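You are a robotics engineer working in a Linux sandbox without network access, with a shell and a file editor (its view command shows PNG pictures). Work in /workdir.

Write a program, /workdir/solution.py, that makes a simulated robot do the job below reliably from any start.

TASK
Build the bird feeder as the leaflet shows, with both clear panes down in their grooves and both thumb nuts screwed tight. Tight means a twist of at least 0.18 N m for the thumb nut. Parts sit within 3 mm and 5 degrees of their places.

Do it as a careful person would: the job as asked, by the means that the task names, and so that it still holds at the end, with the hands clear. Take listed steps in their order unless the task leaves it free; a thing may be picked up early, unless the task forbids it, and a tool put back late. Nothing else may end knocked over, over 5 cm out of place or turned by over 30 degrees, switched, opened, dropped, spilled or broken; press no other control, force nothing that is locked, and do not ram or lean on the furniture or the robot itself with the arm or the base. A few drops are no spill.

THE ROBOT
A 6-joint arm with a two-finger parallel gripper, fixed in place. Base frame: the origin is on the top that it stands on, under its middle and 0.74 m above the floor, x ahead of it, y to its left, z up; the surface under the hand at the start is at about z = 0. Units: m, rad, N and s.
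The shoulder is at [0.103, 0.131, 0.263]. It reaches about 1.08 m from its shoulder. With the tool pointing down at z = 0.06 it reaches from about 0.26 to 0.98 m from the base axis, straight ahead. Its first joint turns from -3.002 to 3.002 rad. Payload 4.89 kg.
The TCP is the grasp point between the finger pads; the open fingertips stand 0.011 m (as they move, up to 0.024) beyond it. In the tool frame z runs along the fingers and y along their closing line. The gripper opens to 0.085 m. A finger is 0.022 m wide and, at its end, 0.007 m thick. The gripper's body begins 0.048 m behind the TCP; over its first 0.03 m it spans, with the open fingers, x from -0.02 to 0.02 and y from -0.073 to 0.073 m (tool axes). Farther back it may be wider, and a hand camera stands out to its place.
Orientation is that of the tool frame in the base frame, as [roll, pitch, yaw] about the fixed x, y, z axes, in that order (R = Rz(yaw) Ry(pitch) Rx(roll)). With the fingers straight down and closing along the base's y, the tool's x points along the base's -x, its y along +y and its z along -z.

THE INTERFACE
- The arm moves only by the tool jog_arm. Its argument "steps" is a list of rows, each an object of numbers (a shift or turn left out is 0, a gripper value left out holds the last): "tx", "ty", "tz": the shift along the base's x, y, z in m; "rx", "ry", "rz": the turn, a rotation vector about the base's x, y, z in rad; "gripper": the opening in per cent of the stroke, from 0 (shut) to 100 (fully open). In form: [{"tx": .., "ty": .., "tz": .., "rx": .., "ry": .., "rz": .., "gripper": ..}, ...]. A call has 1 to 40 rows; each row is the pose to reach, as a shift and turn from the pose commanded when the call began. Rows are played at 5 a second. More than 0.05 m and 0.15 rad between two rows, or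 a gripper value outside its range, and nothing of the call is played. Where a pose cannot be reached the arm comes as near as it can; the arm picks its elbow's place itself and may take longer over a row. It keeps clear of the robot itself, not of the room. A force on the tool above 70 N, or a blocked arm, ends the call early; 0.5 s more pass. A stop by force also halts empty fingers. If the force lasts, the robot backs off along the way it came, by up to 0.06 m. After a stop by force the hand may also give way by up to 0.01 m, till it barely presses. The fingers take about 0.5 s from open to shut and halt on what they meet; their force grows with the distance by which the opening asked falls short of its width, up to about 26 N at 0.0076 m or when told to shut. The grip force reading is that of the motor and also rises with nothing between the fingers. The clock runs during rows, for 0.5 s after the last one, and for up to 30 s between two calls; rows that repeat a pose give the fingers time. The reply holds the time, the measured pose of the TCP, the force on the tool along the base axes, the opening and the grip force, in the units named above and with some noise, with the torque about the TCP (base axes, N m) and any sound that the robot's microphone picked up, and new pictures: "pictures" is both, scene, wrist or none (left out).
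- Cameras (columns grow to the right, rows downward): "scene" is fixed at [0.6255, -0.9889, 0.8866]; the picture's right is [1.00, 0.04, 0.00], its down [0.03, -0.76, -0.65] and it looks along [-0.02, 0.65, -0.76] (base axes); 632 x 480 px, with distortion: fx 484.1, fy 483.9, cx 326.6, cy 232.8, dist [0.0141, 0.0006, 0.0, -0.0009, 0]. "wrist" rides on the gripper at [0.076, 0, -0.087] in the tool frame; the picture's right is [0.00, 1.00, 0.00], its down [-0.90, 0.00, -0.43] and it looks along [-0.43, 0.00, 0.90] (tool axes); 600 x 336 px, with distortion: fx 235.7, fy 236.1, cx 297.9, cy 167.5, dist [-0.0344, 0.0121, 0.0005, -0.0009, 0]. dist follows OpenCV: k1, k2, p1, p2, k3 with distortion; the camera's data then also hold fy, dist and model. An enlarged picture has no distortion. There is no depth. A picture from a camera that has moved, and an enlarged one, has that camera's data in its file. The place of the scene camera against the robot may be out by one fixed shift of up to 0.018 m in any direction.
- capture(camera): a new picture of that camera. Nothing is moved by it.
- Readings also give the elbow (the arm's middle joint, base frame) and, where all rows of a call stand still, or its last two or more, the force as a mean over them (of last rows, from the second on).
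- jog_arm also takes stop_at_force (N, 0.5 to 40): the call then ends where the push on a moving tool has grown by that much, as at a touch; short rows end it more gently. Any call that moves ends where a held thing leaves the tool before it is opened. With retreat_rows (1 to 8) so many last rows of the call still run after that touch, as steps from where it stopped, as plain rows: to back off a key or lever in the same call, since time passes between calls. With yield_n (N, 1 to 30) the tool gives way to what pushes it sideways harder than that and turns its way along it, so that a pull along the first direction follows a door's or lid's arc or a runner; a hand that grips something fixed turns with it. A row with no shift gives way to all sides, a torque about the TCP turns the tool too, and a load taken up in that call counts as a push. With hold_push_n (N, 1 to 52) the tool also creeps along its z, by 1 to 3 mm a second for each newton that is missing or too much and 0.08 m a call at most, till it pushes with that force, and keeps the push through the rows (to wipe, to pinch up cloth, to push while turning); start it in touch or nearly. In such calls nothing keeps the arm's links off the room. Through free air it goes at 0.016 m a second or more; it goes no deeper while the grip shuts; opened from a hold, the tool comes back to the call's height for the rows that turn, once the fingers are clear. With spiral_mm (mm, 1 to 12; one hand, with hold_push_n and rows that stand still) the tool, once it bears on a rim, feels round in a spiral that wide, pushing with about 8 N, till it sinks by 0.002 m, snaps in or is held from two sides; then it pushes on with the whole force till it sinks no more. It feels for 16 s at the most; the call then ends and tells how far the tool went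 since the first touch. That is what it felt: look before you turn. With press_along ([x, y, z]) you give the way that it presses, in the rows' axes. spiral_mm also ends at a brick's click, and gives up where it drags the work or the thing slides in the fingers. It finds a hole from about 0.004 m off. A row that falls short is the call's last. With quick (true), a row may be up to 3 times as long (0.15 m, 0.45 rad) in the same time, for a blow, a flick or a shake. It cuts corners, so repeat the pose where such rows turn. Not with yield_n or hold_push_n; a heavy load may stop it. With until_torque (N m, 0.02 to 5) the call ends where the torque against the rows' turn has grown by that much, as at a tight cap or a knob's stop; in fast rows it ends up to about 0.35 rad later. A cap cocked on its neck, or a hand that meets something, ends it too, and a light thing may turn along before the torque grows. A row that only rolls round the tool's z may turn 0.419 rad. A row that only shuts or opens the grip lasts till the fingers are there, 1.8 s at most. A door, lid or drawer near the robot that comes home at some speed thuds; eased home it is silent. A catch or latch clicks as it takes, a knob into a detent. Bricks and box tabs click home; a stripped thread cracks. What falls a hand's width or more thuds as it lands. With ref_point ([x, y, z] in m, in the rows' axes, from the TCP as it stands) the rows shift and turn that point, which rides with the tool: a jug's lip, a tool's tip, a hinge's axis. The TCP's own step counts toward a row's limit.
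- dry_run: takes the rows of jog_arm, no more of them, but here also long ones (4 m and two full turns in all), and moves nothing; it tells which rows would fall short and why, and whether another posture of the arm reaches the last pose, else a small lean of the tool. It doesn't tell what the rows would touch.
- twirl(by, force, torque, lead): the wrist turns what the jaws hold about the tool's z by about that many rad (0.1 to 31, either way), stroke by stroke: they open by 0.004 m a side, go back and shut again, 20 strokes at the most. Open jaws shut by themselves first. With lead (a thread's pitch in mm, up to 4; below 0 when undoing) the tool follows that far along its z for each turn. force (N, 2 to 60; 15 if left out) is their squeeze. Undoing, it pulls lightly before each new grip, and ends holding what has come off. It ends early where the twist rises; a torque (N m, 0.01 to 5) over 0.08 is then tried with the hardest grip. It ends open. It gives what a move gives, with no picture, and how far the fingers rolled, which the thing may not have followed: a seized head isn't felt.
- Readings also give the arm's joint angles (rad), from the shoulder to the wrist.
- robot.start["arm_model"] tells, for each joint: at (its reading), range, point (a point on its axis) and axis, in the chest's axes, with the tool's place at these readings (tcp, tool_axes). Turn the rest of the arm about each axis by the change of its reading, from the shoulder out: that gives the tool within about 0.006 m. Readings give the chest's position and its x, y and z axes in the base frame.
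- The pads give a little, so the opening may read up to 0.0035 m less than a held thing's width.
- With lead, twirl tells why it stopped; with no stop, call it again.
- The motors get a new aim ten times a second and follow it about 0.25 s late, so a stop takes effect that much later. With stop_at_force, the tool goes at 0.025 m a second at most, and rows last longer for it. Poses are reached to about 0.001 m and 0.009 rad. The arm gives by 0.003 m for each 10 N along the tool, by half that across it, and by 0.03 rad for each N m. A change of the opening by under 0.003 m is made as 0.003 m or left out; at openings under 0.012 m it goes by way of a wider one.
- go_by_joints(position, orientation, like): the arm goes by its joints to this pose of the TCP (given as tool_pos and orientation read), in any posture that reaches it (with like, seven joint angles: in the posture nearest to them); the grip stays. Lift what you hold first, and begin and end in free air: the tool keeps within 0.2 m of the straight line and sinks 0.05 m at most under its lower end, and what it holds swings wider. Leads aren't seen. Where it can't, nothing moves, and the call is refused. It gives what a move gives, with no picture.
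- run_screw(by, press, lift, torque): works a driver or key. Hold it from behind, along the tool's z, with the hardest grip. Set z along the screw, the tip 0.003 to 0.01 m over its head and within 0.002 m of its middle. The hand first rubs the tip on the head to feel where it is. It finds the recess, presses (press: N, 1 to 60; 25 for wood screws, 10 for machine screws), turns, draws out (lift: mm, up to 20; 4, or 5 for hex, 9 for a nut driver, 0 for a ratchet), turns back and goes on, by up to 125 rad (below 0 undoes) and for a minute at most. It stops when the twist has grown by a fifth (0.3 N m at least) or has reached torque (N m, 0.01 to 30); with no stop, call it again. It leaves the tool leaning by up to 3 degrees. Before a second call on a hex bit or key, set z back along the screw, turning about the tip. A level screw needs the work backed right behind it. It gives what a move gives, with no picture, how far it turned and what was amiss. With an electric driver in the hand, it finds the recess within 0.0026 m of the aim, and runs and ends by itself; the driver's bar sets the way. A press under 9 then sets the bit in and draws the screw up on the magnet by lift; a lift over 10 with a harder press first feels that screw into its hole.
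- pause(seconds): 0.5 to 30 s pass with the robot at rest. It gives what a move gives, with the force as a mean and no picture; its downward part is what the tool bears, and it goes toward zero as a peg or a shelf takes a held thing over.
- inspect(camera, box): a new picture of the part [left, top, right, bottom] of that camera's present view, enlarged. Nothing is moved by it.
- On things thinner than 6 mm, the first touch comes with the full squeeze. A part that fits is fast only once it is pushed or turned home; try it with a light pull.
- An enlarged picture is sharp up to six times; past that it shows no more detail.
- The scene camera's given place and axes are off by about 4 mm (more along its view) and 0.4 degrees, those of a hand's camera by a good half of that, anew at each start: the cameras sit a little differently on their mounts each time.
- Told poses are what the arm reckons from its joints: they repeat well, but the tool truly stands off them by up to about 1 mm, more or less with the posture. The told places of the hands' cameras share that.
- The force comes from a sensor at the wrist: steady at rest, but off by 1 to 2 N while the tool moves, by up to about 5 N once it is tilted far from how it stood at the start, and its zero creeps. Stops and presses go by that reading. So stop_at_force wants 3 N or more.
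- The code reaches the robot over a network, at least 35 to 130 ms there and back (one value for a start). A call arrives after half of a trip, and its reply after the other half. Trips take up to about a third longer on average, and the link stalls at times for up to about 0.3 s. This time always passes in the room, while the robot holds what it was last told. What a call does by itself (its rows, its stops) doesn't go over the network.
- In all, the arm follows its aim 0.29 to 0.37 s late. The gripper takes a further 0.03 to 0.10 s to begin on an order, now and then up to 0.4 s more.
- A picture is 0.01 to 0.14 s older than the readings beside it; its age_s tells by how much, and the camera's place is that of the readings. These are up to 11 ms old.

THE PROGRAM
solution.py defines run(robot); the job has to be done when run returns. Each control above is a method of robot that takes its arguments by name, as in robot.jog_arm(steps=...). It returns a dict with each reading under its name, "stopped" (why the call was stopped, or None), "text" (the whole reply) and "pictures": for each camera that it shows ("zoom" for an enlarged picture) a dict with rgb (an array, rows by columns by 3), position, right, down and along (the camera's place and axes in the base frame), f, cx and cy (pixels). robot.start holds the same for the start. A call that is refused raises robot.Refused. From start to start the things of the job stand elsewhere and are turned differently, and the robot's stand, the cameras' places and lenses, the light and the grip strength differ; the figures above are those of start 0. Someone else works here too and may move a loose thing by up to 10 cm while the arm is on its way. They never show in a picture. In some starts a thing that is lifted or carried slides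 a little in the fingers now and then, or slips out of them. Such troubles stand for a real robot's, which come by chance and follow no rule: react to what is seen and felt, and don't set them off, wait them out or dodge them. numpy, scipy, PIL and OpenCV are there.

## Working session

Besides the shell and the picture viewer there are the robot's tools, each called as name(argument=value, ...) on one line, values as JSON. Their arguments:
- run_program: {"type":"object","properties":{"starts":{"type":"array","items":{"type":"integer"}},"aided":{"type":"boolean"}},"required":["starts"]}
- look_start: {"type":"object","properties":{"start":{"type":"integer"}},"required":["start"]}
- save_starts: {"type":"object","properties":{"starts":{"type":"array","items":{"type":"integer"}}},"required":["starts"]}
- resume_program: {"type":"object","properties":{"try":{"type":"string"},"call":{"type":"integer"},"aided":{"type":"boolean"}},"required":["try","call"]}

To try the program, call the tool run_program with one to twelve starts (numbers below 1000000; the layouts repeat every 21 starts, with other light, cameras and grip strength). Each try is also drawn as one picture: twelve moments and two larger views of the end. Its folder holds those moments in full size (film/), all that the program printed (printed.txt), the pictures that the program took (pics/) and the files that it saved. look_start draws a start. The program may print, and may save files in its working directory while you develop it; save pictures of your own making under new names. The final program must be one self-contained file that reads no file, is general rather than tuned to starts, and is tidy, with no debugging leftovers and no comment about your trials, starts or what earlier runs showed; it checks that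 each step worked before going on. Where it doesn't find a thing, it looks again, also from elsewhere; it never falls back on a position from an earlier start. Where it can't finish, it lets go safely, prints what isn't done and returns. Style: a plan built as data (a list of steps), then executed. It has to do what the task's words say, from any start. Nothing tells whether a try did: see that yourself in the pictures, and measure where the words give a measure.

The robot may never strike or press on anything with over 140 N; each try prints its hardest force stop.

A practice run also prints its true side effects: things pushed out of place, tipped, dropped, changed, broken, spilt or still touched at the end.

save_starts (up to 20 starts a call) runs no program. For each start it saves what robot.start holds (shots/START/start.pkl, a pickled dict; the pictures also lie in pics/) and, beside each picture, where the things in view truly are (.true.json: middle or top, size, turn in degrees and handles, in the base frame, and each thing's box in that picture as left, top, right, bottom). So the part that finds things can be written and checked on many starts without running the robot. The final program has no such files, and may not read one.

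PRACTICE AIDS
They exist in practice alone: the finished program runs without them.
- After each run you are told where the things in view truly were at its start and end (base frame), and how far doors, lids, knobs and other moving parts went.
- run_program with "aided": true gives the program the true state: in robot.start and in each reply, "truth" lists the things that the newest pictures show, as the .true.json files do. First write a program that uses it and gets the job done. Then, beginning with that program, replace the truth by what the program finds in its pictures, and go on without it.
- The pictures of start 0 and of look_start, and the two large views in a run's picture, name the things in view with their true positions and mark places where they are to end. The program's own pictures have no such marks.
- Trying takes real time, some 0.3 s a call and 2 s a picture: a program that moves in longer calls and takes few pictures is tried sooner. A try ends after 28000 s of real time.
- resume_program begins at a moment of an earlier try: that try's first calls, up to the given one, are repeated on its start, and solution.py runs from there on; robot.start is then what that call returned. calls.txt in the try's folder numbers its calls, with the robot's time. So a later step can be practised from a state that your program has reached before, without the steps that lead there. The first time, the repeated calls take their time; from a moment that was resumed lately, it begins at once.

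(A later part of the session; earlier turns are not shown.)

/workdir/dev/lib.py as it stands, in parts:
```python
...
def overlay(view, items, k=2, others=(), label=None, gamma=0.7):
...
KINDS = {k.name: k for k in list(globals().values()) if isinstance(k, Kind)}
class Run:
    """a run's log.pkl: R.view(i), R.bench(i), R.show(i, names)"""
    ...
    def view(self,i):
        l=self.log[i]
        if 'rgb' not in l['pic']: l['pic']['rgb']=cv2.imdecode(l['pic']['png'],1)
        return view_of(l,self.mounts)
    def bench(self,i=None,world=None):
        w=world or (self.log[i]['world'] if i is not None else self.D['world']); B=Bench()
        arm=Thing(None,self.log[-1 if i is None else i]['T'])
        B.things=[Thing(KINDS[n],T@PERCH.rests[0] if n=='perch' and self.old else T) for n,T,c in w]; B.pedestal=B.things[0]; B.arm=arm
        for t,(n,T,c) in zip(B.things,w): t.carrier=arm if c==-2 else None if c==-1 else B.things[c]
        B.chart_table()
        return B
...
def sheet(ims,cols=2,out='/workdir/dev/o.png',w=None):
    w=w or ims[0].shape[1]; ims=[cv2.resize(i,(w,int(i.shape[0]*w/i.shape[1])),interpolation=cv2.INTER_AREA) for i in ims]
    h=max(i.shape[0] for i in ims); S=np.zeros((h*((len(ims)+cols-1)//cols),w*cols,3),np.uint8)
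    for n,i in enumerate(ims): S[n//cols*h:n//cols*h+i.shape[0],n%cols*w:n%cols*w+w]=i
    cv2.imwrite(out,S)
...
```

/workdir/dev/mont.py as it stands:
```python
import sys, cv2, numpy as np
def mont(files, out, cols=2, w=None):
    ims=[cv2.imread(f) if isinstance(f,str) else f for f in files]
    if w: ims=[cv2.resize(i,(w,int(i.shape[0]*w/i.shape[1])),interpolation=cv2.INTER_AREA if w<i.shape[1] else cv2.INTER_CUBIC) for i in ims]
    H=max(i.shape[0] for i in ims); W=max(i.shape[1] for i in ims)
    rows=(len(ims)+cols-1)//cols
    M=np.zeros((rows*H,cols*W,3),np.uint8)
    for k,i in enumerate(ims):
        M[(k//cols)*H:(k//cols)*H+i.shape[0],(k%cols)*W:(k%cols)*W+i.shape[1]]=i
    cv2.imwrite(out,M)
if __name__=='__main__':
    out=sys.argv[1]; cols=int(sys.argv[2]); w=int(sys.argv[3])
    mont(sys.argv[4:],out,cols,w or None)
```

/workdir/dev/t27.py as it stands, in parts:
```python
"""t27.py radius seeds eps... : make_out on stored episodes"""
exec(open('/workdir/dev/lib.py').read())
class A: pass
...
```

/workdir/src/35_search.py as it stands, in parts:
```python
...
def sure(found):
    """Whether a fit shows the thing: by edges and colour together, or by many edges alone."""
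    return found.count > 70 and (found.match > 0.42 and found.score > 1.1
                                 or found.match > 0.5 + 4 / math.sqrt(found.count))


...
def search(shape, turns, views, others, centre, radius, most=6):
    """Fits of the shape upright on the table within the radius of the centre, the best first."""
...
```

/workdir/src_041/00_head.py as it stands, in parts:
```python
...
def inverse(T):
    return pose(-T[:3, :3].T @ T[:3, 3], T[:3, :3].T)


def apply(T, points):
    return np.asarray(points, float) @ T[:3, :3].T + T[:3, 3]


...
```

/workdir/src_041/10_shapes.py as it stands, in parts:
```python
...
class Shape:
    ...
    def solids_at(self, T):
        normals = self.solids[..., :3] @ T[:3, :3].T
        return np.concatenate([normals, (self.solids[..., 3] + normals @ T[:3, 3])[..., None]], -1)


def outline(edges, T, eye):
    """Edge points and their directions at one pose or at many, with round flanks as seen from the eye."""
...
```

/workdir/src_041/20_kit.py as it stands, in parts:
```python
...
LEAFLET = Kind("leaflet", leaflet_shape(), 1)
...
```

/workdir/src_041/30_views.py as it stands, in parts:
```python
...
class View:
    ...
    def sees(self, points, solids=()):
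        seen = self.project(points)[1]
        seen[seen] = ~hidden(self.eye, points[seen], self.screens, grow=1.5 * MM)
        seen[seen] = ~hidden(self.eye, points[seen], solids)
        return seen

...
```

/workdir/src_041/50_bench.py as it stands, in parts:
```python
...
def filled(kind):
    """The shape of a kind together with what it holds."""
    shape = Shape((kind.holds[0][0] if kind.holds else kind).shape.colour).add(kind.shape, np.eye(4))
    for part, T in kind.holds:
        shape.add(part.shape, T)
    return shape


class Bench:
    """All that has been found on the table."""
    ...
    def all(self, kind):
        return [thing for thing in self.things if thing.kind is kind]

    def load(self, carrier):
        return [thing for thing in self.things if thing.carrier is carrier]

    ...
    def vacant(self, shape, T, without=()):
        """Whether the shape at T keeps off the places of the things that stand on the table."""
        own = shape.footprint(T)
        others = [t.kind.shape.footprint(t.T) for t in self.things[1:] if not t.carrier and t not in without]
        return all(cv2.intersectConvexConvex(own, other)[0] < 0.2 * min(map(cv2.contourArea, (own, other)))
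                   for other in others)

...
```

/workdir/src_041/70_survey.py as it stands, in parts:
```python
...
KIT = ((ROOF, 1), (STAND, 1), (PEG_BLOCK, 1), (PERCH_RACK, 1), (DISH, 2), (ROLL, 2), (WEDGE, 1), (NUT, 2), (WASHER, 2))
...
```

```bash
cd /workdir; grep -v -E 'fit\[|sure\?' runs/041_start76/trace.txt | cut -c1-420 | sed -n 28,75p; tail -5 runs/041_start76/calls.txt | cut -c1-300
```

```text
 > advance seed wedge seed wedge c28
 > choose seed wedge seed wedge 
 > drag seed wedge 
   (cpu 35 s)
   #31 jog_arm n=24  d=[363.6 305.8 -72.2] t=69 at [702.1 160.2 296.6] F=[-2.6 -2.4 -0.3] tq=[0.23, -0.2, 0.12] gap=0.0 g=0 STOP stops so far: 1, the hardest at 73 N | stopped in row 23: the force on the tool passed its limit at 73 N (the readings are from after the stop); the commanded pose is now the measured one
 > sight seed wedge 
   #32 pic 13 wrist 
   #33 pic 14 wrist zoom
 < sight gone seed wedge
 > find_part seed wedge 
   #35 jog_arm n=7  d=[-33.   22.3 -66. ] t=76 at [667.6 179.7 235.6] F=[-11.3 -11.    9.5] tq=[1.22, -1.38, -0.17] gap=85.0 g=0 stops so far: 1, the hardest at 73 N
   #36 pic 15 wrist 
   #37 pic 16 wrist zoom
   #39 jog_arm n=14  d=[ 66.5 -46.7   0. ] t=80 at [720.  123.9 231. ] F=[-11.7  -5.9   2. ] tq=[0.29, -0.79, -0.33] gap=83.9 g=0 STOP stops so far: 2, the hardest at 73 N | stopped in row 14: the force on the tool passed its limit at 72 N (the readings are from after the stop); the commanded pose is now the measured one
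 ! find_part: the arm stopped: stopped in row 14: the force on the tool passed its limit at 72 N (the readings are from after the stop); the commanded pose is now the measured one
 > advance seed wedge seed wedge c39
 > find_part seed wedge 
   #41 jog_arm n=15  d=[-50.9  58.6  -0.4] t=84 at [668.9 180.5 234.9] F=[-12.1 -10.8   9.8] tq=[1.18, -1.48, -0.16] gap=85.0 g=0 stops so far: 2, the hardest at 73 N
 ! find_part: the arm stopped: it fell short of its aim
 > advance seed wedge seed wedge c41
 > find_part seed wedge 
   #43 jog_arm n=4  d=[0. 0. 0.] t=85 at [669.1 180.8 235.2] F=[-12.8 -11.9  10.8] tq=[1.31, -1.55, -0.18] gap=85.0 g=0 stops so far: 2, the hardest at 73 N
 ! find_part: the arm stopped: it fell short of its aim
 > advance seed wedge seed wedge c43
 > find_part seed wedge 
   #45 jog_arm n=4  d=[0. 0. 0.] t=87 at [669.  181.  235.4] F=[-15.4 -12.   11.4] tq=[1.36, -1.84, -0.12] gap=85.0 g=0 stops so far: 2, the hardest at 73 N
 ! find_part: the arm stopped: it fell short of its aim
 > advance seed wedge seed wedge c45
 > find_part seed wedge 
   #47 jog_arm n=4  d=[0. 0. 0.] t=88 at [669.2 180.6 235.3] F=[-14.2 -11.4  10.2] tq=[1.24, -1.68, -0.17] gap=85.0 g=0 stops so far: 2, the hardest at 73 N
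 ! find_part: the arm stopped: it fell short of its aim
 > advance seed wedge seed wedge c47
 > find_part seed wedge 
   #49 jog_arm n=4  d=[0. 0. 0.] t=90 at [668.6 180.3 234. ] F=[-13.1  -9.9   9.3] tq=[1.1, -1.51, -0.11] gap=85.0 g=0 stops so far: 2, the hardest at 73 N
 ! find_part: the arm stopped: it fell short of its aim
 > advance seed wedge seed wedge c49
 > find_part seed wedge 
   #51 jog_arm n=4  d=[0. 0. 0.] t=92 at [668.9 180.8 234.9] F=[-13.9 -11.6  10.6] tq=[1.27, -1.61, -0.16] gap=85.0 g=0 stops so far: 2, the hardest at 73 N
 ! find_part: the arm stopped: it fell short of its aim
 > advance seed wedge seed wedge c51
 > find_part seed wedge 
   #53 jog_arm n=4  d=[0. 0. 0.] t=93 at [669.  180.5 234.9] F=[-12.7 -11.5   9.5] tq=[1.25, -1.57, -0.18] gap=85.0 g=0 stops so far: 2, the hardest at 73 N
 ! find_part: the arm stopped: it fell short of its aim
 > advance seed wedge seed wedge c53
 > find_part seed wedge 
   #55 jog_arm n=4  d=[0. 0. 0.] t=94 at [669.  180.4 234.3] F=[-14.9 -11.2  11. ] tq=[1.24, -1.76, -0.11] gap=85.0 g=0 stops so far: 2, the hardest at 73 N
 ! find_part: the arm stopped: it fell short of its aim
 > advance seed wedge seed wedge c55
66 102.2 s dry_run
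67 103.7 s jog_arm
68 103.8 s capture
69 103.8 s capture
70 105.5 s jog_arm
```

View /workdir/runs/041_start76/film.png

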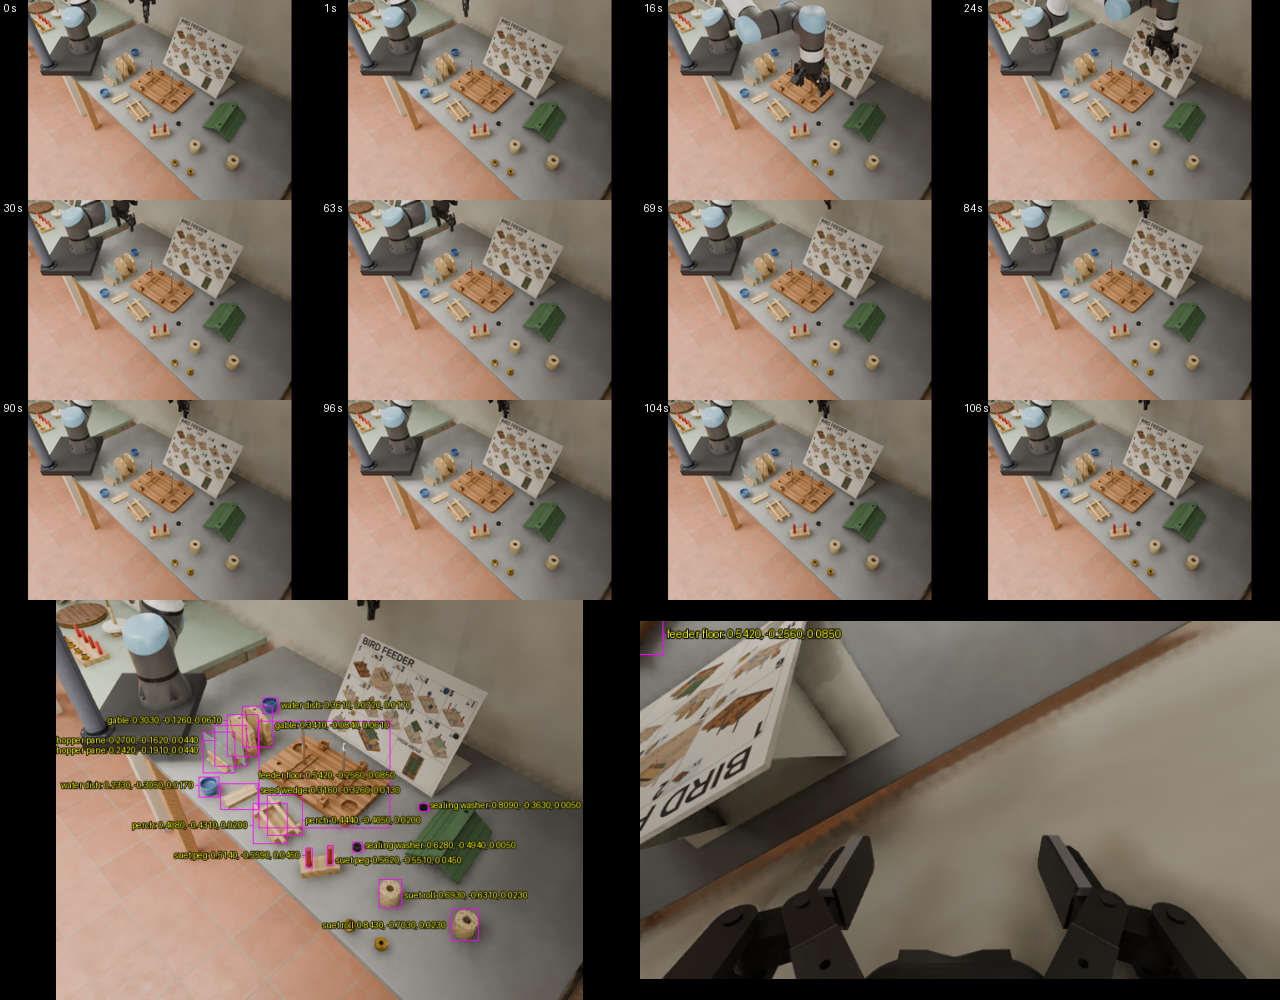

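```bash
cd /workdir; head -60 runs/041_start76/trace.txt | cut -c1-200; cat dev/lib.py; python3 - <<'E'
import pickle,numpy as np
np.set_printoptions(precision=3,suppress=True)
d=pickle.load(open('/workdir/runs/041_start76/log.pkl','rb'))
st=d['states']['s0']
for n,T,c in st['world']:
    if c==-1: print(n,T[:3,3],np.degrees(np.arctan2(T[1,0],T[0,0])).round())
print(st['walls'])
E
```

```text
 > survey  
   #1 jog_arm n=2  d=[ 0.   0.  37.6] t=1 at [455.3  73.6 300.1] F=[ 0.1  0.1 -0.3] tq=[0.01, 0.0, -0.03] gap=85.0 g=0 
   #2 pic 0 scene 
 > look_round  
   #4 jog_arm n=18  d=[  44.  -414.2   -0.1] t=8 at [ 499.3 -340.9  299.9] F=[-0.3 -0.1 -0.1] tq=[0.02, -0.04, -0.01] gap=85.0 g=0 
   #5 pic 1 wrist 
   #6 pic 2 wrist zoom
   #8 jog_arm n=11  d=[-239.6   57.3    0. ] t=12 at [ 259.5 -283.1  299.8] F=[ 0.1 -0.4  0.2] tq=[0.08, -0.01, -0.01] gap=85.0 g=0 
   #9 pic 3 wrist 
   #11 jog_arm n=16  d=[ 325.3 -265.8    0. ] t=16 at [ 585.2 -549.5  300.4] F=[-0.3  0.5 -0.1] tq=[-0.05, -0.05, -0.02] gap=85.0 g=0 
   #12 pic 4 wrist 
   #14 jog_arm n=17  d=[-98.1 338.4  -0.1] t=20 at [ 487.3 -210.7  299.5] F=[-0.1 -0.6  0.3] tq=[0.1, -0.04, -0.01] gap=85.0 g=0 
   #15 pic 5 wrist 
   #16 pic 6 wrist zoom
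   #18 jog_arm n=17  d=[ 228.  -147.6    0.1] t=24 at [ 715.  -358.3  299.5] F=[-0.6  0.1  0.1] tq=[-0.03, -0.1, -0.01] gap=85.0 g=0 
   #19 pic 7 wrist 
   #21 jog_arm n=9  d=[-135.9  149.8    0.1] t=27 at [ 579.  -209.2  299.7] F=[-0.1 -0.5  0. ] tq=[0.1, -0.04, -0.02] gap=85.0 g=0 
   #22 pic 8 wrist 
   #23 pic 9 wrist zoom
   #25 jog_arm n=11  d=[-223.8  105.5    0. ] t=30 at [ 355.9 -102.9  299.5] F=[0.1 0.1 0. ] tq=[0.0, -0.01, -0.01] gap=85.0 g=0 
   #26 pic 10 wrist 
   fit[settle_wrist_camera] feeder floor m=0.80 n=10770 moved [ 0.5 -0.1 -0. ] [-0.01, 0.0, -0.11]
   fit[settle_wrist_camera] feeder floor m=0.80 n=10769 moved [0. 0. 0.] [-0.01, 0.0, 0.0]
   fit[settle_wrist_camera] feeder floor m=0.80 n=10769 moved [0. 0. 0.] [-0.01, 0.0, -0.0]
   fit[look_round] feeder floor m=0.80 n=1114 moved [-0.  -0.1 -0. ] [-0.0, -0.0, 0.02]
   fit[look_round] feeder floor m=0.83 n=1136 moved [ 0.5 -0.2 -0. ] [-0.0, 0.0, 0.05]
   fit[look_round] feeder floor m=0.81 n=1162 moved [-0.  -0.1 -0. ] [0.0, 0.0, -0.01]
   #27 pic 11 scene 
   #28 pic 12 scene zoom
 > settle_scene_camera  
   fit[settle_scene_camera] group m=0.80 n=3450 moved [-0.  0.  0.] [-0.0, -0.0, -0.0]
   fit[settle_scene_camera] group m=0.81 n=3453 moved [-0.  0.  0.] [-0.0, -0.0, -0.0]
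   fit[settle_scene_camera] group m=0.40 n=3450 moved [-0.  0. -0.] [0.0, -0.0, -0.0]
   fit[settle_scene_camera] group m=0.40 n=3456 moved [-0. -0. -0.] [0.0, -0.0, -0.0]
   fit[find_leaflet] leaflet m=0.48 n=916 moved [ 1.2 -1.  -0.1] [-0.01, 0.03, 1.21]
   fit[find_leaflet] leaflet m=0.37 n=916 moved [ 1.8  0.9 -0. ] [0.0, 0.01, 1.22]
   fit[find_leaflet] leaflet m=0.35 n=916 moved [-3.3  1.  -0. ] [0.01, -0.02, 0.05]
   fit[find_leaflet] leaflet m=0.54 n=916 moved [-3.7 -1.6 -0.1] [0.01, -0.06, 0.23]
   fit[find_leaflet] leaflet m=0.40 n=916 moved [ 0.2 -1.9  0.1] [-0.01, -0.02, 0.73]
   fit[find_leaflet] leaflet m=0.37 n=916 moved [ 0.2 -3.6 -0.1] [0.0, -0.02, 0.58]
   fit[find_leaflet] leaflet m=0.48 n=916 moved [ 0.9  0.2 -0. ] [-0.01, 0.03, 0.89]
   fit[find_leaflet] leaflet m=0.37 n=916 moved [ 1.7  0.3 -0.1] [0.0, 0.01, 0.9]
   fit[find_leaflet] leaflet m=0.38 n=916 moved [-1.1 -3.  -0. ] [-0.0, -0.02, -0.65]
   fit[find_leaflet] leaflet m=0.48 n=796 moved [ 0.   1.6 -0. ] [-0.01, -0.0, -0.65]
   fit[find_leaflet] leaflet m=0.42 n=810 moved [ 0.   0.5 -0. ] [0.0, -0.0, -0.54]
   fit[find_leaflet] leaflet m=0.42 n=800 moved [-0.1  2.1 -0. ] [0.0, -0.0, -0.88]
   fit[find_leaflet] leaflet m=0.47 n=802 moved [-0.   1.7 -0. ] [0.02, -0.0, -0.81]
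   fit[find_leaflet] leaflet m=0.43 n=818 moved [-0.   1.7 -0. ] [-0.01, -0.0, -0.24]
   fit[find_leaflet] leaflet m=0.43 n=800 moved [-0.1  1.9 -0. ] [-0.0, -0.0, -0.85]
   fit[find_leaflet] leaflet m=0.42 n=798 moved [ 0.   2.9 -0. ] [-0.02, -0.0, -0.08]
   fit[find_leaflet] leaflet m=0.39 n=352 moved [-0.1  0.6 -0. ] [-0.02, 0.0, 1.12]
   fit[find_leaflet] leaflet m=0.37 n=810 moved [-0.   3.5 -0.1] [-0.02, -0.0, -0.43]
 > take_stock  
 > settle_scene_camera  
   fit[settle_scene_camera] group m=0.76 n=7482 moved [-0.  0.  0.] [-0.0, -0.0, -0.0]
   fit[settle_scene_camera] group m=0.76 n=7481 moved [-0.  0.  0.] [-0.0, -0.0, -0.0]
   fit[settle_scene_camera] group m=0.32 n=7500 moved [-0. -0.  0.] [-0.0, -0.0, -0.0]
   fit[settle_scene_camera] group m=0.31 n=7500 moved [-0.  0.  0.] [-0.0, -0.0, -0.0]
STEP 0 seed wedge call 28 t=30
 > advance seed wedge seed wedge c28
import sys, pickle, glob, json, time, os
sys.path.insert(0,'/workdir/dev')
from mont import mont

for _f in sorted(glob.glob('/workdir/src/*.py')):
    exec(compile(open(_f).read(),_f,'exec'))
np.set_printoptions(precision=2,suppress=True,linewidth=170)
def overlay(view, items, k=2, others=(), label=None, gamma=0.7):
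    im=cv2.resize(view.rgb[:,:,::-1],None,fx=k,fy=k,interpolation=cv2.INTER_CUBIC)
    im=(255*(im/255.)**gamma).astype(np.uint8)
    for shape,T in items:
        P,_=outline(shape.edges,T,view.eye); s=view.sees(P,np.concatenate([shape.solids_at(T),np.reshape(others,(-1,FACES,4))]))
        for u,v in view.project(P[s])[0]:
            cv2.circle(im,(int(((u+.5)*k-.5)*8),int(((v+.5)*k-.5)*8)),8 if k>1.2 else 4,(255,255,0),-1,cv2.LINE_AA,3)
    if label: cv2.putText(im,label,(5,18),0,0.55,(0,255,255),1)
    return im
def shapefit(build, par, T, views, freedom, mount=None, reaches=(3,3,2,2,1.5,1,1,.8,.6,.6), others=(), sig=2.0, fixed=()):
    par=dict(par); names=[n for n in par if n not in fixed]
    for reach in reaches:
        reach*=MM; S=build(**par); Ss=[build(**{**par,n:par[n]+1e-5}) for n in names]; rows=[]
        for v in views:
            P,D=outline(S.edges,T,v.eye); s=v.sees(P,np.concatenate([S.solids_at(T),np.reshape(others,(-1,FACES,4))]))
            if not s.any(): continue
            o,w,m,sc=v.edge_offsets(P[s],D[s],reach)
            mv=[sg*p@F[:3,:3] for sg,F in ((1,T),(-1,v.camera)) for p in (m,np.cross(P[s]-F[:3,3],m))]
            sh=[np.sum((outline(x.edges,T,v.eye)[0][s]-P[s])*m,1)/1e-5 if len(x.edges)==len(P) else 0*o for x in Ss]
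            rows.append(np.column_stack([o,w,0.08*MM+0.4/sc,*mv,*sh]))
        R=np.vstack(rows); sp=np.maximum(np.concatenate([freedom,[3*MM]*3+[.3*DEG]*3 if mount else np.zeros(6),[sig]*len(names)]),1e-9)
        o,w,nz,J=R[:,0],R[:,1],R[:,2],R[:,3:]*sp; c=np.zeros(len(sp))
        for _ in range(5):
            t=w/(1+((o-J@c)/(nz+reach/4))**2)**2/(3*nz)**2
            c=np.linalg.solve(J.T*t@J+np.eye(len(sp)),J.T@(t*o))
        res=o-J@c; c*=sp; T=twisted(T,c[:6])
        if mount: mount.twist=mount.twist+c[6:12]
        for n,d in zip(names,c[12:]): par[n]+=d
    inl=(abs(res)<2.5*nz)&(w>.08)
    print({k:round(float(v),2) for k,v in par.items()},'pos',T[:3,3]*1000,'yaw %.2f'%(yaw_of(T)/DEG),'tilt %.2f match %.3f rms %.3f'%(tilt_of(T)/DEG,inl.mean(),res[inl].std()*1000))
    return par,T
def mounts_of(log):
    w=[l for l in log if l['cam']=='wrist'][0]; c=[l for l in log if l['cam']=='scene'][0]
    return {'wrist':Mount(inverse(w['T'])@told_place(w['pic'])),'scene':Mount(told_place(c['pic']))}
def view_of(l, mounts):
    sc=hand_shape(round(l['gap']*1000)).solids_at(l['T'])
    return View(l['pic'],mounts['wrist'],l['T'],sc[:5]) if l['cam']=='wrist' else View(l['pic'],mounts['scene'],np.eye(4),np.concatenate([sc,Posture(l['T']).solids()]))
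def views_of(log, tags, mounts, zoom=None):
    return [view_of(l,mounts) for l in log if l['tag'].startswith(tags) and (zoom is None or l['zoom']==zoom)]
def true_floor(D):
    t=D['truth'][0] if isinstance(D['truth'],list) else D['truth']['things'][0]
    return flat(*t['centre'][:2],0,t['yaw']*DEG)
def load_world(s):
    W=pickle.load(open(f'/workdir/dev/world{s}.pkl','rb')); B=Bench()
    K={k.name:k for k in (FLOOR,LEAFLET,ROOF,STAND,PEG_BLOCK,PERCH_RACK,DISH,ROLL,WEDGE,NUT,WASHER)}
    for n,T in W['things']:
        if n in K: B.add(K[n],T)
    return B
KINDS = {k.name: k for k in list(globals().values()) if isinstance(k, Kind)}
class Run:
    """a run's log.pkl: R.view(i), R.bench(i), R.show(i, names)"""
    def __init__(self, name):
        self.D=pickle.load(open(f'/workdir/runs/{name}/log.pkl','rb')); self.log=self.D['log']; self.old=name<'018'
        self.mounts={k:Mount(t) for k,(t,w) in self.D['mounts'].items()}
        for k,(t,w) in self.D['mounts'].items(): self.mounts[k].twist=w
    def view(self,i):
        l=self.log[i]
        if 'rgb' not in l['pic']: l['pic']['rgb']=cv2.imdecode(l['pic']['png'],1)
        return view_of(l,self.mounts)
    def bench(self,i=None,world=None):
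        w=world or (self.log[i]['world'] if i is not None else self.D['world']); B=Bench()
        arm=Thing(None,self.log[-1 if i is None else i]['T'])
        B.things=[Thing(KINDS[n],T@PERCH.rests[0] if n=='perch' and self.old else T) for n,T,c in w]; B.pedestal=B.things[0]; B.arm=arm
        for t,(n,T,c) in zip(B.things,w): t.carrier=arm if c==-2 else None if c==-1 else B.things[c]
        B.chart_table()
        return B
    def show(self,i,names=None,k=1,at=None):
        B=self.bench(i if at is None else at)
        B.arm.local=self.log[i]['T']
        return overlay(self.view(i),[(t.kind.shape,t.T) for t in B.things[1:] if names is None or t.kind.name in names],k,B.solids(),'%d %s #%d'%(i,self.log[i]['tag'],self.log[i]['call']))
def sheet(ims,cols=2,out='/workdir/dev/o.png',w=None):
    w=w or ims[0].shape[1]; ims=[cv2.resize(i,(w,int(i.shape[0]*w/i.shape[1])),interpolation=cv2.INTER_AREA) for i in ims]
    h=max(i.shape[0] for i in ims); S=np.zeros((h*((len(ims)+cols-1)//cols),w*cols,3),np.uint8)
    for n,i in enumerate(ims): S[n//cols*h:n//cols*h+i.shape[0],n%cols*w:n%cols*w+w]=i
    cv2.imwrite(out,S)
def find(R,tag,name=None,zoom=None,cam=None):
    out=[]
    for i,l in enumerate(R.log):
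        held=[n for n,T,c in l['world'] if c==-2]
        if l['tag']==tag and (name is None or name in held) and zoom in (None,l['zoom']) and cam in (None,l['cam']): out.append(i)
    return out
def at_call(R,call): return [i for i,l in enumerate(R.log) if l['call']==call][0]
exec(open('/workdir/dev/top.py').read())
robot's stand [0. 0. 0.] 0.0
feeder floor [ 0.542 -0.256  0.   ] -39.0
leaflet [ 0.691 -0.177 -0.   ] -47.0
roof [ 0.855 -0.479  0.   ] 53.0
gable stand [ 0.292 -0.137  0.   ] 137.0
peg block [ 0.538 -0.555  0.   ] 9.0
perch rack [ 0.426 -0.418  0.   ] 126.0
water dish [0.361 0.073 0.   ] -0.0
water dish [ 0.232 -0.305  0.   ] -0.0
suet roll [ 0.694 -0.632  0.   ] -0.0
suet roll [ 0.843 -0.703  0.   ] 0.0
seed wedge [0.733 0.203 0.   ] 47.0
thumb nut [ 0.668 -0.741 -0.   ] 0.0
thumb nut [ 0.605 -0.701 -0.   ] -0.0
washer [ 0.809 -0.362 -0.   ] -0.0
washer [ 0.628 -0.494 -0.   ] -0.0
[[0.832 0.555 0.    0.79 ]
 [0.735 0.678 0.    0.742]
 [0.62  0.785 0.    0.68 ]]
```

```bash
cd /workdir; cat > dev/t30.py <<'E'
exec(open('/workdir/dev/lib.py').read())
run=sys.argv[1]; R=Run(run); K=KINDS[sys.argv[2]]
idx=[i for i,l in enumerate(R.log) if l['tag'] in('look_round',) and not l['zoom']]
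views=[R.view(i) for i in idx]
B=R.bench(world=R.D['states']['s0']['world'])
order=[k for k,c in KIT]
keep=[t for t in B.things if (t.carrier or t).kind not in order[order.index(K):]]
others=np.concatenate([t.solids for t in keep])
fs=search(filled(K),K.turns,views,others,B.things[1].place,0.68,6)
for f in fs: print(f.T[:3,3],'m %.2f c %.2f n %d'%(f.match,f.colour,f.count),sure(f))
sheet([overlay(v,[(K.shape,f.T) for f in fs[:2]],1,others) for v in views],2)
E
python3 dev/t30.py 041_start76 "seed wedge"
```

```text
[ 0.32 -0.33  0.  ] m 0.74 c 0.50 n 690 True
[ 0.18  0.34 -0.  ] m 0.25 c 0.97 n 66 False
[ 0.35 -0.12  0.  ] m 0.48 c 0.66 n 371 True
[0.71 0.19 0.  ] m 0.62 c 0.46 n 45 False
[ 0.7  -0.64 -0.  ] m 0.20 c 0.63 n 375 False
[ 0.63 -0.72  0.  ] m 0.26 c 0.29 n 459 False
```

View /workdir/dev/o.png

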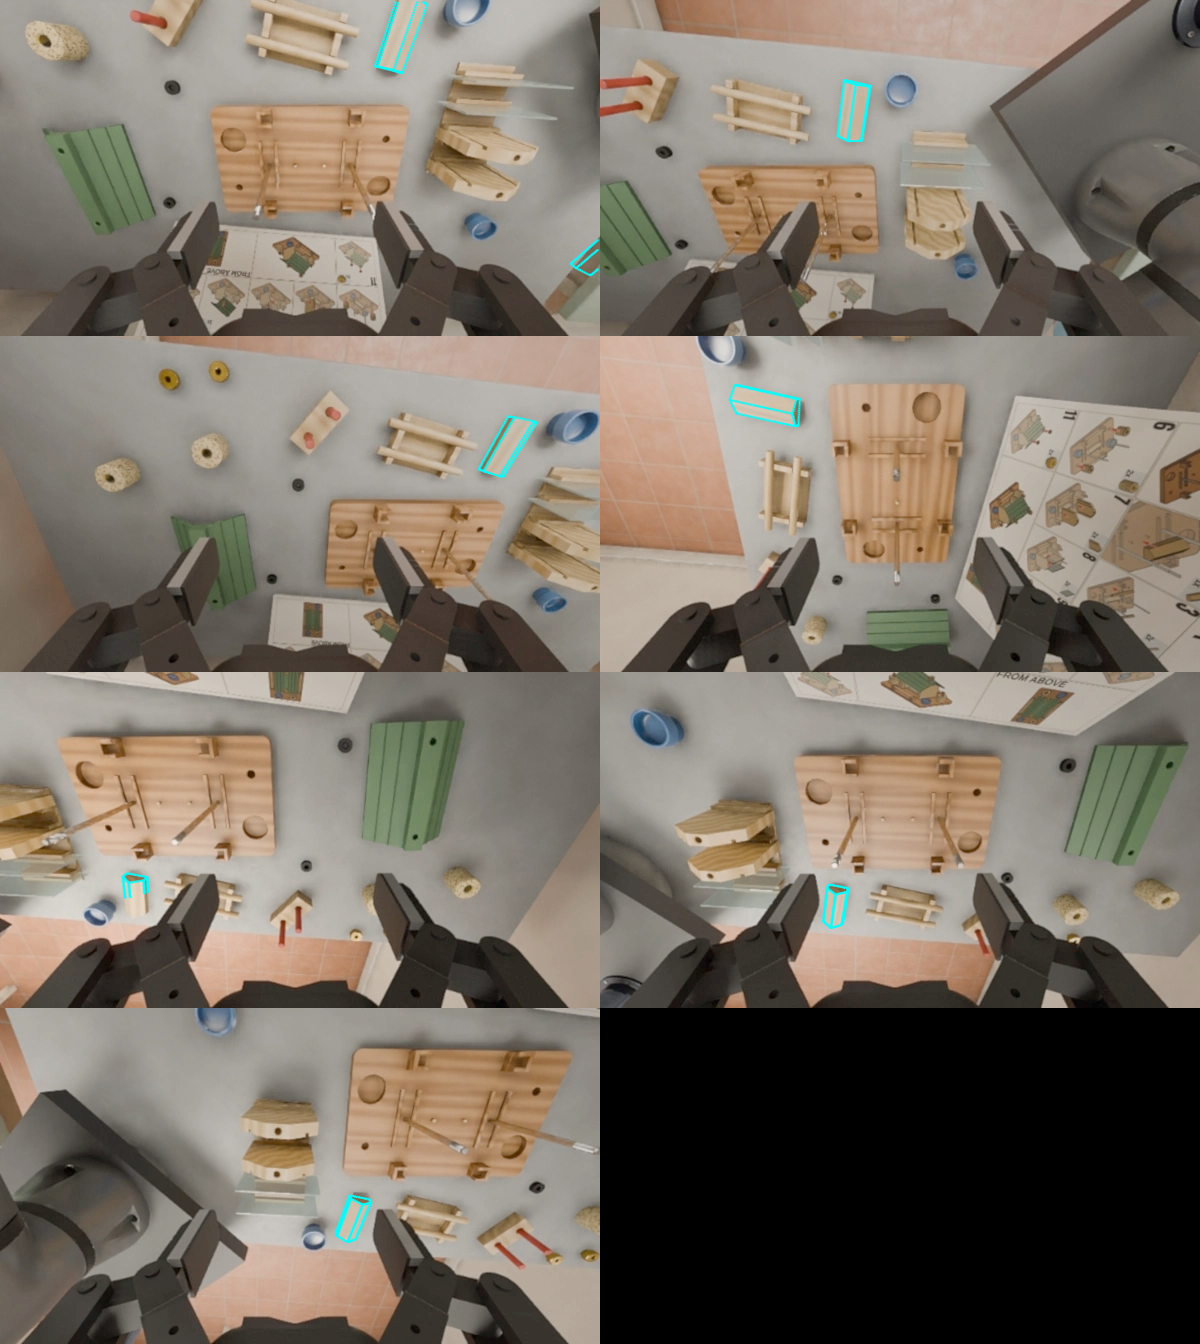

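```bash
cd /workdir; ls runs | tr '\n' ' '; cat > dev/t31.py <<'E'
exec(open('/workdir/dev/lib.py').read())
out=[]
for run in sys.argv[2:]:
    try: R=Run(run); W=R.D['states']['s0']['world']
    except Exception as e: print(run,e); continue
    views=[R.view(i) for i,l in enumerate(R.log) if l['tag'] in('look_round',) and not l['zoom']]
    B=R.bench(world=W); order=[k for k,c in KIT]; F=B.things[1].T; L=B.all(LEAFLET)
    for K,count in KIT:
        keep=[t for t in B.things if (t.carrier or t).kind not in order[order.index(K):]]
        B2=Bench(); B2.things=keep
        sh=filled(K)
        for f in search(sh,K.turns,views,B2.solids(),B.things[1].place,0.68,3+3*count):
            d=min([math.dist(f.T[:3,3],t.T[:3,3]) for t in B.all(K)] or [9])
            solids=np.concatenate([sh.solids_at(f.T),B2.solids()])
            per=[v.sees(outline(sh.edges,f.T,v.eye)[0],solids).sum() for v in views]
            inpic=[v.sees(apply(f.T,sh.skin),B2.solids()).mean() for v in views]
            out.append(dict(run=run,kind=K.name,d=d,m=f.match,c=f.colour,n=f.count,N=len(sh.edges),vac=B2.vacant(sh,f.T),per=per,inpic=inpic,F=apply(inverse(F),f.T[:3,3]),L=apply(inverse(L[0].T),f.T[:3,3]) if L else None,sure=sure(f)))
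    print(run,flush=True)
pickle.dump(out,open(sys.argv[1],'wb'))
E
A=$(ls runs | grep -E '^(021|025|026)_'); B=$(ls runs | grep -E '^(029|041)_'); export OMP_NUM_THREADS=1 OPENBLAS_NUM_THREADS=1; (python3 dev/t31.py dev/sa.pkl $A >/dev/null & python3 dev/t31.py dev/sb.pkl $B > /dev/null; wait)
```

```text
002_start1 003_start0 004_start0 005_start0 006_start0 007_start0 008_start0 009_start0 009_start12 010_start0 010_start1 010_start10 010_start12 010_start2 010_start3 010_start4 010_start5 010_start6 010_start8 011_start0 012_start0 013_start0 014_start1 014_start10 014_start11 014_start12 014_start2 014_start3 014_start4 014_start5 014_start6 014_start7 014_start8 014_start9 015_start4 016_start4 017_start5 018_start12 018_start3 019_start1 019_start13 019_start14 019_start15 019_start16 019_start17 019_start18 019_start19 019_start2 019_start4 019_start5 019_start7 020_start13 021_start21 021_start23 021_start24 021_start25 021_start27 021_start29 021_start30 021_start31 021_start33 021_start34 021_start38 021_start39 022_start30 023_start22 023_start26 023_start33 023_start35 024_start22 024_start35 025_start43 025_start45 025_start47 025_start49 025_start51 025_start53 025_start55 025_start56 025_start57 025_start58 025_start59 025_start61 026_start28 026_start32 026_start42 026_start44 026_start46 026_start48 026_start50 026_start52 026_start53 026_start54 026_start60 026_start64 027_start44 028_start32 029_start63 029_start65 029_start66 029_start67 029_start68 029_start69 029_start70 029_start71 029_start72 029_start73 029_start74 029_start75 030_start73 031_start73 032_start73 033_start73 034_start73 035_start63 036_start63 037_start63 038_start66 039_start67 040_start67 041_start76 041_start77 041_start78 041_start79 041_start80 041_start81 041_start82 041_start84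 041_start85 041_start86 041_start93 041_start97 
Still running in the background as job /tmp/bash_jobs.1000/972e31eac7b6 (pid 7132).
```

```bash
cd /workdir; python3 dev/sum.py 041_start{77,78,79,80,81,82,84,85,86,93,97} | cut -c1-260
```

```text
== 041_start77 cpu ['34']
  1 perch call 50 t=98 |c 0.1 |si 0.98 |hand 0.96 0.99 0.97 |fl 0.86 ov 0.69 |feel 0 |ck 0.90 off 0.3
  17 thumb nut call 426 t=856 |c 0.0 |si 0.95 |hand 0.96 |fl 0.69 ov 0.86 |feel 0 |ck 0.86 off 0.4
== 041_start78 cpu ['35', '10']
  5 suet peg call 141 t=245 |c 0.0 |si 0.9 |hand 0.96 |fl 0.80 ov 0.72 |feel 0 |ck 0.92 off 1.7
  8 suet roll call 208 t=348 |c 0.0 0.0 |si 0.93 0.94 |hand 0.9 |fl 0.70 ov 0.75 |feel 0 |ck 0.90 off 0.3 advance: the suet roll left the fingers
  15 washer call 408 t=699 |c 4.0 |si 0.96 |hand 0.66 |fl 0.73 ov 0.76 |feel 0 |ck 0.94 off 0.4
  17 thumb nut call 456 t=941 |c 3.1 |si 0.84 |hand 0.84 |fl 0.65 ov 0.81 |feel 0 |ck 0.87 off 8.1
== 041_start79 cpu ['35']
  6 suet peg call 163 t=274 |c 0.0 |si 0.9 |hand 0.98 0.97 |fl 0.84 ov 0.72 |feel 1 |ck 0.95 off 1.3
  15 washer call 387 t=634 |c 8.9 |si 0.95 |hand 0.85 |fl 0.53 ov 0.39 |feel 0 |ck 0.96 off 1.0 > shows
  17 thumb nut call 448 t=883 |c 4.8 |si 0.87 |hand 0.88 |fl 0.72 ov 0.78 |feel 0 |ck 0.88 off 7.4
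== 041_start80 cpu ['35']
  5 suet peg call 142 t=245 |c 0.0 |si 0.88 |hand 0.98 |fl 0.84 ov 0.81 |feel 0 |ck 0.94 off 1.6
  6 suet peg call 164 t=277 |c 0.0 |si 0.88 |hand 0.98 0.91 |fl 0.78 ov 0.75 |feel 1 |ck 0.93 off 1.3
  15 washer call 404 t=682 |c 2.8 |si 0.97 |hand 0.67 |fl 0.85 ov 0.80 |feel 0 |ck 0.96 off 0.8
  17 thumb nut call 452 t=920 |c 2.9 |si 0.89 |hand 0.86 |fl 0.73 ov 0.79 |feel 0 |ck 0.91 off 8.1
== 041_start81 cpu ['34']
  12 pane call 317 t=561 |c 0.9 |si 0.55 |hand 0.93 |fl 0.78 ov 0.83 |feel 0 |ck 1.00 off 0.8 > shows
  14 washer call 376 t=659 |c 4.1 |si 0.97 |hand 0.72 0.9 |fl 0.82 ov 0.79 |feel 1 |ck 0.91 off 0.8
  15 washer call 403 t=704 |c 5.5 |si 0.96 |hand 0.68 |fl 0.88 ov 0.86 |feel 0 |ck 0.94 off 0.8
  17 thumb nut call 452 t=949 |c 0.0 |si 0.89 |hand 0.94 |fl 0.69 ov 0.78 |feel 0 |ck 0.89 off 1.2
== 041_start82 cpu ['37']
  3 water dish call 96 t=166 |c 0.0 0.0 |si 0.0 0.9 |hand 0.81 |fl 0.83 ov 0.82 |feel 0 |ck 0.95 off 0.2 sight gone water dish
  8 suet roll call 227 t=390 |c 6.2 |si 0.83 |hand 0.89 0.88 |fl 0.74 ov 0.75 |feel 0 |ck 0.92 off 1.4
  11 pane call 301 t=520 |c 0.7 |si 0.75 |hand 0.93 0.92 0.94 0.92 0.94 |fl 0.81 ov 0.77 |feel 0 |ck 1.00 off 0.4
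  12 pane call 343 t=579 |c 0.4 |si 0.7 |hand 0.94 0.92 0.96 |fl 0.79 ov 0.83 |feel 0 |ck 1.00 off 0.2
  13 roof call 375 t=626 |c 2.1 |si 0.9 |hand 0.94 |fl 0.00 ov 0.81 |feel 0 |ck 0.92 off 0.6
  17 thumb nut call 468 t=942 |c 2.1 |si 0.72 |hand 0.86 |fl 0.73 ov 0.87 |feel 0 |ck 0.91 off 8.1
== 041_start84 cpu ['38']
  11 pane call 280 t=478 |c 1.2 |si 0.52 |hand 0.84 |fl 0.70 ov 0.75 |feel 0 |ck 0.84 off 0.2 > shows
  12 pane call 316 t=537 |c 0.6 |si 0.59 |hand 0.86 |fl 0.78 ov 0.78 |feel 0 |ck 0.82 off 0.8
  13 roof call 340 t=578 |c 0.8 |si 0.93 |hand 0.9 0.88 0.91 |fl 0.80 ov 0.77 |feel 0 |ck 0.88 off 0.9
  17 thumb nut call 442 t=899 |c 1.1 |si 0.75 |hand 0.91 |fl 0.71 ov 0.77 |feel 0 |ck 0.89 off 7.6
== 041_start85 cpu ['37', '10']
  3 water dish call 97 t=168 |c 1.5 5.6 |si 0.03 0.87 |hand 0.87 |fl 0.84 ov 0.71 |feel 0 |ck 0.94 off 1.0 sight gone water dish
  5 suet peg call 180 t=316 |c 0.0 |si 0.89 |hand 0.99 |fl 0.84 ov 0.75 |feel 0 |ck 0.93 off 1.7
  6 suet peg call 202 t=347 |c 0.0 |si 0.89 |hand 0.99 0.95 |fl 0.83 ov 0.78 |feel 1 |ck 0.94 off 1.5
  8 suet roll call 252 t=439 |c 2.3 2.3 |si 0.96 0.92 |hand 0.92 |fl 0.76 ov 0.79 |feel 0 |ck 0.94 off 1.0 advance: the suet roll left the fingers
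  15 washer call 452 t=779 |c 0.9 |si 0.97 |hand 0.8 0.87 |fl 0.78 ov 0.72 |feel 1 |ck 0.95 off 0.7
== 041_start86 cpu ['34', '9']
  2 perch call 87 t=150 |c 0.1 |si 0.91 |hand 0.98 1.0 0.98 |fl 0.75 ov 1.00 |feel 0 |ck 0.97 off 0.6 > shows
  6 suet peg call 199 t=314 |c 0.0 0.1 |si 0.87 0.96 |hand 0.98 |fl 0.67 ov 0.96 |feel 0 |ck 0.92 off 1.3 > shows advance: the suet peg left the fingers
  16 thumb nut call 491 t=778 |c 2.4 |si 0.87 |hand 0.95 |fl 0.62 ov 0.83 |feel 0 |ck 0.89 off 8.0
  17 thumb nut call 523 t=978 |c 6.7 |si 0.82 |hand 0.85 |fl 0.63 ov 0.81 |feel 0 |ck 0.87 off 8.1 > shows
== 041_start93 cpu ['35', '10']
  5 suet peg call 140 t=230 |c 0.0 |si 0.89 |hand 0.97 0.95 |fl 0.82 ov 0.77 |feel 1 |ck 0.96 off 1.8
  7 suet roll call 189 t=300 |c 4.9 0.0 |si 0.86 0.97 |hand 0.88 0.88 0.84 0.83 0.87 0.83 0.83 0.84 0.87 0.84 0.84 0.84 0.87 0.82 0.84 0.84 0.86 0.81 0.82 0.84 0.86 0.81 0.85 0.82 0.92 |fl 0.75 ov 0.77 |feel 18 |ck 0.92 off 0.4 insert: the suet roll doesn't go
  13 roof call 516 t=864 |c 0.3 |si 0.98 0.9 |hand 0.95 |fl 0.95 ov 0.82 |feel 0 |ck 0.91 off 0.5 > drag
== 041_start97 cpu ['37', '10', '33', '27', '9']
  5 suet peg call 142 t=232 |c 0.0 |si 0.89 |hand 0.97 0.93 |fl 0.84 ov 0.77 |feel 1 |ck 0.93 off 1.6
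  7 suet roll call 192 t=306 |c 0.0 0.0 |si 0.93 0.95 |hand 0.93 |fl 0.77 ov 0.75 |feel 0 |ck 0.93 off 0.4 advance: the suet roll left the fingers
  8 suet roll call 251 t=405 |c 6.4 0.0 |si 0.77 0.96 |hand 0.81 0.92 |fl 0.34 ov 0.46 |feel 0 |ck 0.94 off 0.3 measure: the suet roll sits askew in the fingers
  12 pane call 395 t=651 |c 1.9 |si 0.76 |hand 0.83 0.85 0.82 0.87 0.82 |fl 0.78 ov 0.84 |feel 0 |ck 0.98 off 0.5 > shows
  13 roof call 449 t=727 |c 1.4 |si 0.97 0.9 |hand 0.92 |fl 0.95 ov 0.80 |feel 0 |ck 0.91 off 0.5 > drag
  14 washer call 485 t=790 |c 0.0 2.0 3.1 |si 0.06 0.85 0.79 |hand 0.87 0.85 0.78 0.76 0.82 0.81 0.8 0.83 0.97 0.97 |fl 0.55 ov 0.37 |feel 5 |ck 0.00 off 9.0 sight gone washer > drag measure: the washer sits askew in the fingers measure: the washer sits askew 
  15 washer call 682 t=1187 |c 0.0 |si 0.92 |hand 0.79 0.78 |fl 0.74 ov 0.75 |feel 1 |ck 0.93 off 0.6
  17 thumb nut call 735 t=1426 |c 2.1 2.0 |si 0.0 0.8 |hand 0.91 |fl 0.72 ov 0.83 |feel 0 |ck 0.86 off 0.3 sight gone thumb nut
```

```bash
cd /workdir; cat dev/brief.sh dev/st.sh dev/v.py; dev/brief.sh 041_start93 7 60 200
```

```text
#!/bin/bash
# brief.sh RUN step [n]: decisions in a step
awk -v s="STEP $2 " 'index($0,"STEP ")==1{on=(index($0,s)==1)} on' runs/$1/trace.txt | grep -E '^ (< |! |\* |> (advance|drag|stand_up|pick|insert|tighten))|STOP' | grep -v make_out | cut -c1-${4:-170} | head -${3:-40}
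#!/bin/bash
# st.sh run step [width]: one step's compact trace
awk -v s="$2" '/^STEP/{p=($2==s)} p' runs/$1/trace.txt | grep -v ' pic ' | grep -vE '^ > (do|measure|insert|let_go|check|sight|choose|pick)' | sed -E 's/ +/ /g; s/\[ /[/g; s/jog_arm //; s/ F=\[[^]]*\] tq=\[[^]]*\]( gap=[0-9.]+ g=0 )/\1/; s/ t=[0-9]+//; s/ tq=\[[^]]*\]//; s/stopped in row/row/; s/; the commanded pose is now the measured one//' | awk '/fit\[(measure|judge)\]/{n++; if(n>1)next} !/fit\[(measure|judge)\]/{n=0} 1' | grep -v 'fit\[overlook' | cut -c1-${3:-220}
"""v.py RUN i,j,k [names|-|all] [cols] [width] -> dev/o.png"""
import sys; exec(open('/workdir/dev/lib.py').read())
R=Run(sys.argv[1]); names=sys.argv[3] if len(sys.argv)>3 else 'all'
names=None if names=='all' else names.split(',')
sheet([R.show(int(i),names) for i in sys.argv[2].split(',')],int(sys.argv[4]) if len(sys.argv)>4 else 2,w=int(sys.argv[5]) if len(sys.argv)>5 else 600)
 > advance suet roll suet roll c189
 < choose cost 4.9 pinch (0, 0, 30) lean 45 open 62 berth feeder floor
 > pick suet roll  
 > insert  
   #207 jog_arm n=29 stop_a=6 d=[  0.    0.  -78.5] t=338 at [ 701.5 -348.5   56. ] F=[-0.8  1.1  2.3] tq=[0.13, -0.12, 0.13] gap=45.5 g=36 STOP stopped in row 29 (touch)
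   #208 jog_arm n=8 stop_a=6 d=[-0.   0.  -4.1] t=340 at [ 701.6 -348.5   56. ] F=[-0.8  0.6  3. ] tq=[0.21, -0.13, 0.12] gap=45.5 g=35 STOP stopped in row 7 (touch)
   #228 jog_arm n=29 stop_a=6 d=[  0.1   0.1 -77.8] t=372 at [ 701.5 -348.8   55.8] F=[-0.7  0.4  2.1] tq=[0.14, -0.13, 0.13] gap=45.5 g=36 STOP stopped in row 27 (touch)
   #229 jog_arm n=9 stop_a=6 d=[ 0.2  0.4 -4.3] t=374 at [ 701.6 -348.5   56. ] F=[-0.4  0.6  2.5] tq=[0.09, -0.09, 0.09] gap=45.5 g=35 STOP stopped in row 7 (touch)
   #249 jog_arm n=29 stop_a=6 d=[  0.2   0.  -77.9] t=404 at [ 702.  -349.    55.7] F=[-0.6  1.3  1.7] tq=[0.04, -0.12, 0.13] gap=45.5 g=36 STOP stopped in row 27 (touch)
   #250 jog_arm n=9 stop_a=6 d=[-0.3  0.4 -4.4] t=406 at [ 701.9 -348.9   55.7] F=[-0.1  0.8  2.3] tq=[0.0, -0.1, 0.12] gap=45.5 g=36 STOP stopped in row 7 (touch)
   #255 jog_arm n=6 stop_a=10 d=[ 0.   0.  -3.9] t=414 at [ 702.8 -348.5   55.5] F=[-1.2  1.3  1.9] tq=[0.03, -0.19, 0.18] gap=45.5 g=35 STOP stopped in row 6 (touch)
   #256 jog_arm n=8 stop_a=10 d=[-0.4 -0.5 -3.8] t=416 at [ 703.  -348.6   55.5] F=[-0.8  0.8  2.4] tq=[0.08, -0.18, 0.16] gap=45.5 g=35 STOP stopped in row 8 (touch)
   #271 jog_arm n=29 stop_a=6 d=[  0.   -0.1 -77.8] t=440 at [ 701.4 -348.6   55.6] F=[-0.9  0.2  2. ] tq=[0.08, -0.16, 0.14] gap=45.5 g=35 STOP stopped in row 27 (touch)
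   #272 jog_arm n=9 stop_a=6 d=[ 0.3  0.1 -4.5] t=442 at [ 701.5 -348.6   55.6] F=[-1.1  0.2  2.4] tq=[0.04, -0.17, 0.15] gap=45.5 g=35 STOP stopped in row 7 (touch)
   #277 jog_arm n=6 stop_a=10 d=[ 0.  0. -4.] t=449 at [ 702.2 -347.9   55.4] F=[-1.   0.9  2.1] tq=[0.06, -0.16, 0.15] gap=45.5 g=35 STOP stopped in row 6 (touch)
   #293 jog_arm n=29 stop_a=6 d=[ -0.1   0.1 -78. ] t=475 at [ 702.2 -348.3   55.8] F=[-1.2  0.5  1.8] tq=[0.13, -0.18, 0.2] gap=45.2 g=35 STOP stopped in row 27 (touch)
   #294 jog_arm n=10 stop_a=6 d=[-0.5 -0.1 -4.8] t=477 at [ 701.7 -348.4   55.9] F=[-1.2  0.4  2.4] tq=[0.03, -0.12, 0.14] gap=45.2 g=36 STOP stopped in row 7 (touch)
   #299 jog_arm n=6 stop_a=10 d=[ 0.  0. -4.] t=484 at [ 702.5 -347.8   55.5] F=[-1.3  1.6  2.2] tq=[0.04, -0.14, 0.16] gap=45.2 g=35 STOP stopped in row 6 (touch)
   #300 jog_arm n=8 stop_a=10 d=[-0.1 -0.1 -4. ] t=487 at [ 702.5 -347.8   55.5] F=[-1.3  1.3  2.1] tq=[0.03, -0.19, 0.18] gap=45.2 g=35 STOP stopped in row 8 (touch)
   #315 jog_arm n=29 stop_a=6 d=[ -0.    0.1 -77.9] t=510 at [ 702.1 -348.2   55.6] F=[-1.   0.3  1.2] tq=[0.12, -0.16, 0.16] gap=45.2 g=35 STOP stopped in row 27 (touch)
   #316 jog_arm n=9 stop_a=6 d=[-0.1  0.3 -4.8] t=512 at [ 702.  -348.3   55.7] F=[-1.5  0.1  2.2] tq=[0.02, -0.16, 0.19] gap=45.2 g=35 STOP stopped in row 7 (touch)
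   #321 jog_arm n=6 stop_a=10 d=[ 0.   0.  -4.1] t=520 at [ 702.2 -347.7   55.3] F=[-0.9  0.3  2.9] tq=[0.16, -0.17, 0.14] gap=45.2 g=35 STOP stopped in row 6 (touch)
 ! insert: the suet roll doesn't go into its place
 > advance suet roll suet roll c332
   #336 jog_arm n=15 stop_a=6 d=[  0.2  -0.  -31.7] t=550 at [ 354.9 -366.9   37.4] F=[-1.3  0.9  2.3] tq=[0.03, -0.19, 0.21] gap=45.2 g=35 STOP stopped in row 10 (touch)
   #337 jog_arm n=12 stop_a=6 d=[ 0.3  0.1 -6. ] t=552 at [ 355.1 -366.6   37.2] F=[-1.   0.9  2. ] tq=[0.03, -0.15, 0.2] gap=45.2 g=35 STOP stopped in row 7 (touch)
 > advance suet roll suet roll c338
 < found [ 353.  -373.6    0. ] [0.0, -0.0, 51.87] 
 > advance suet roll suet roll c362
 < choose cost 0.0 pinch (0, 0, 30) lean 0 open 62 berth feeder floor
 > pick suet roll  
 > insert  
 < check  [ 0.  -0.   0.4] [0.06, 0.07, -0.0]
```

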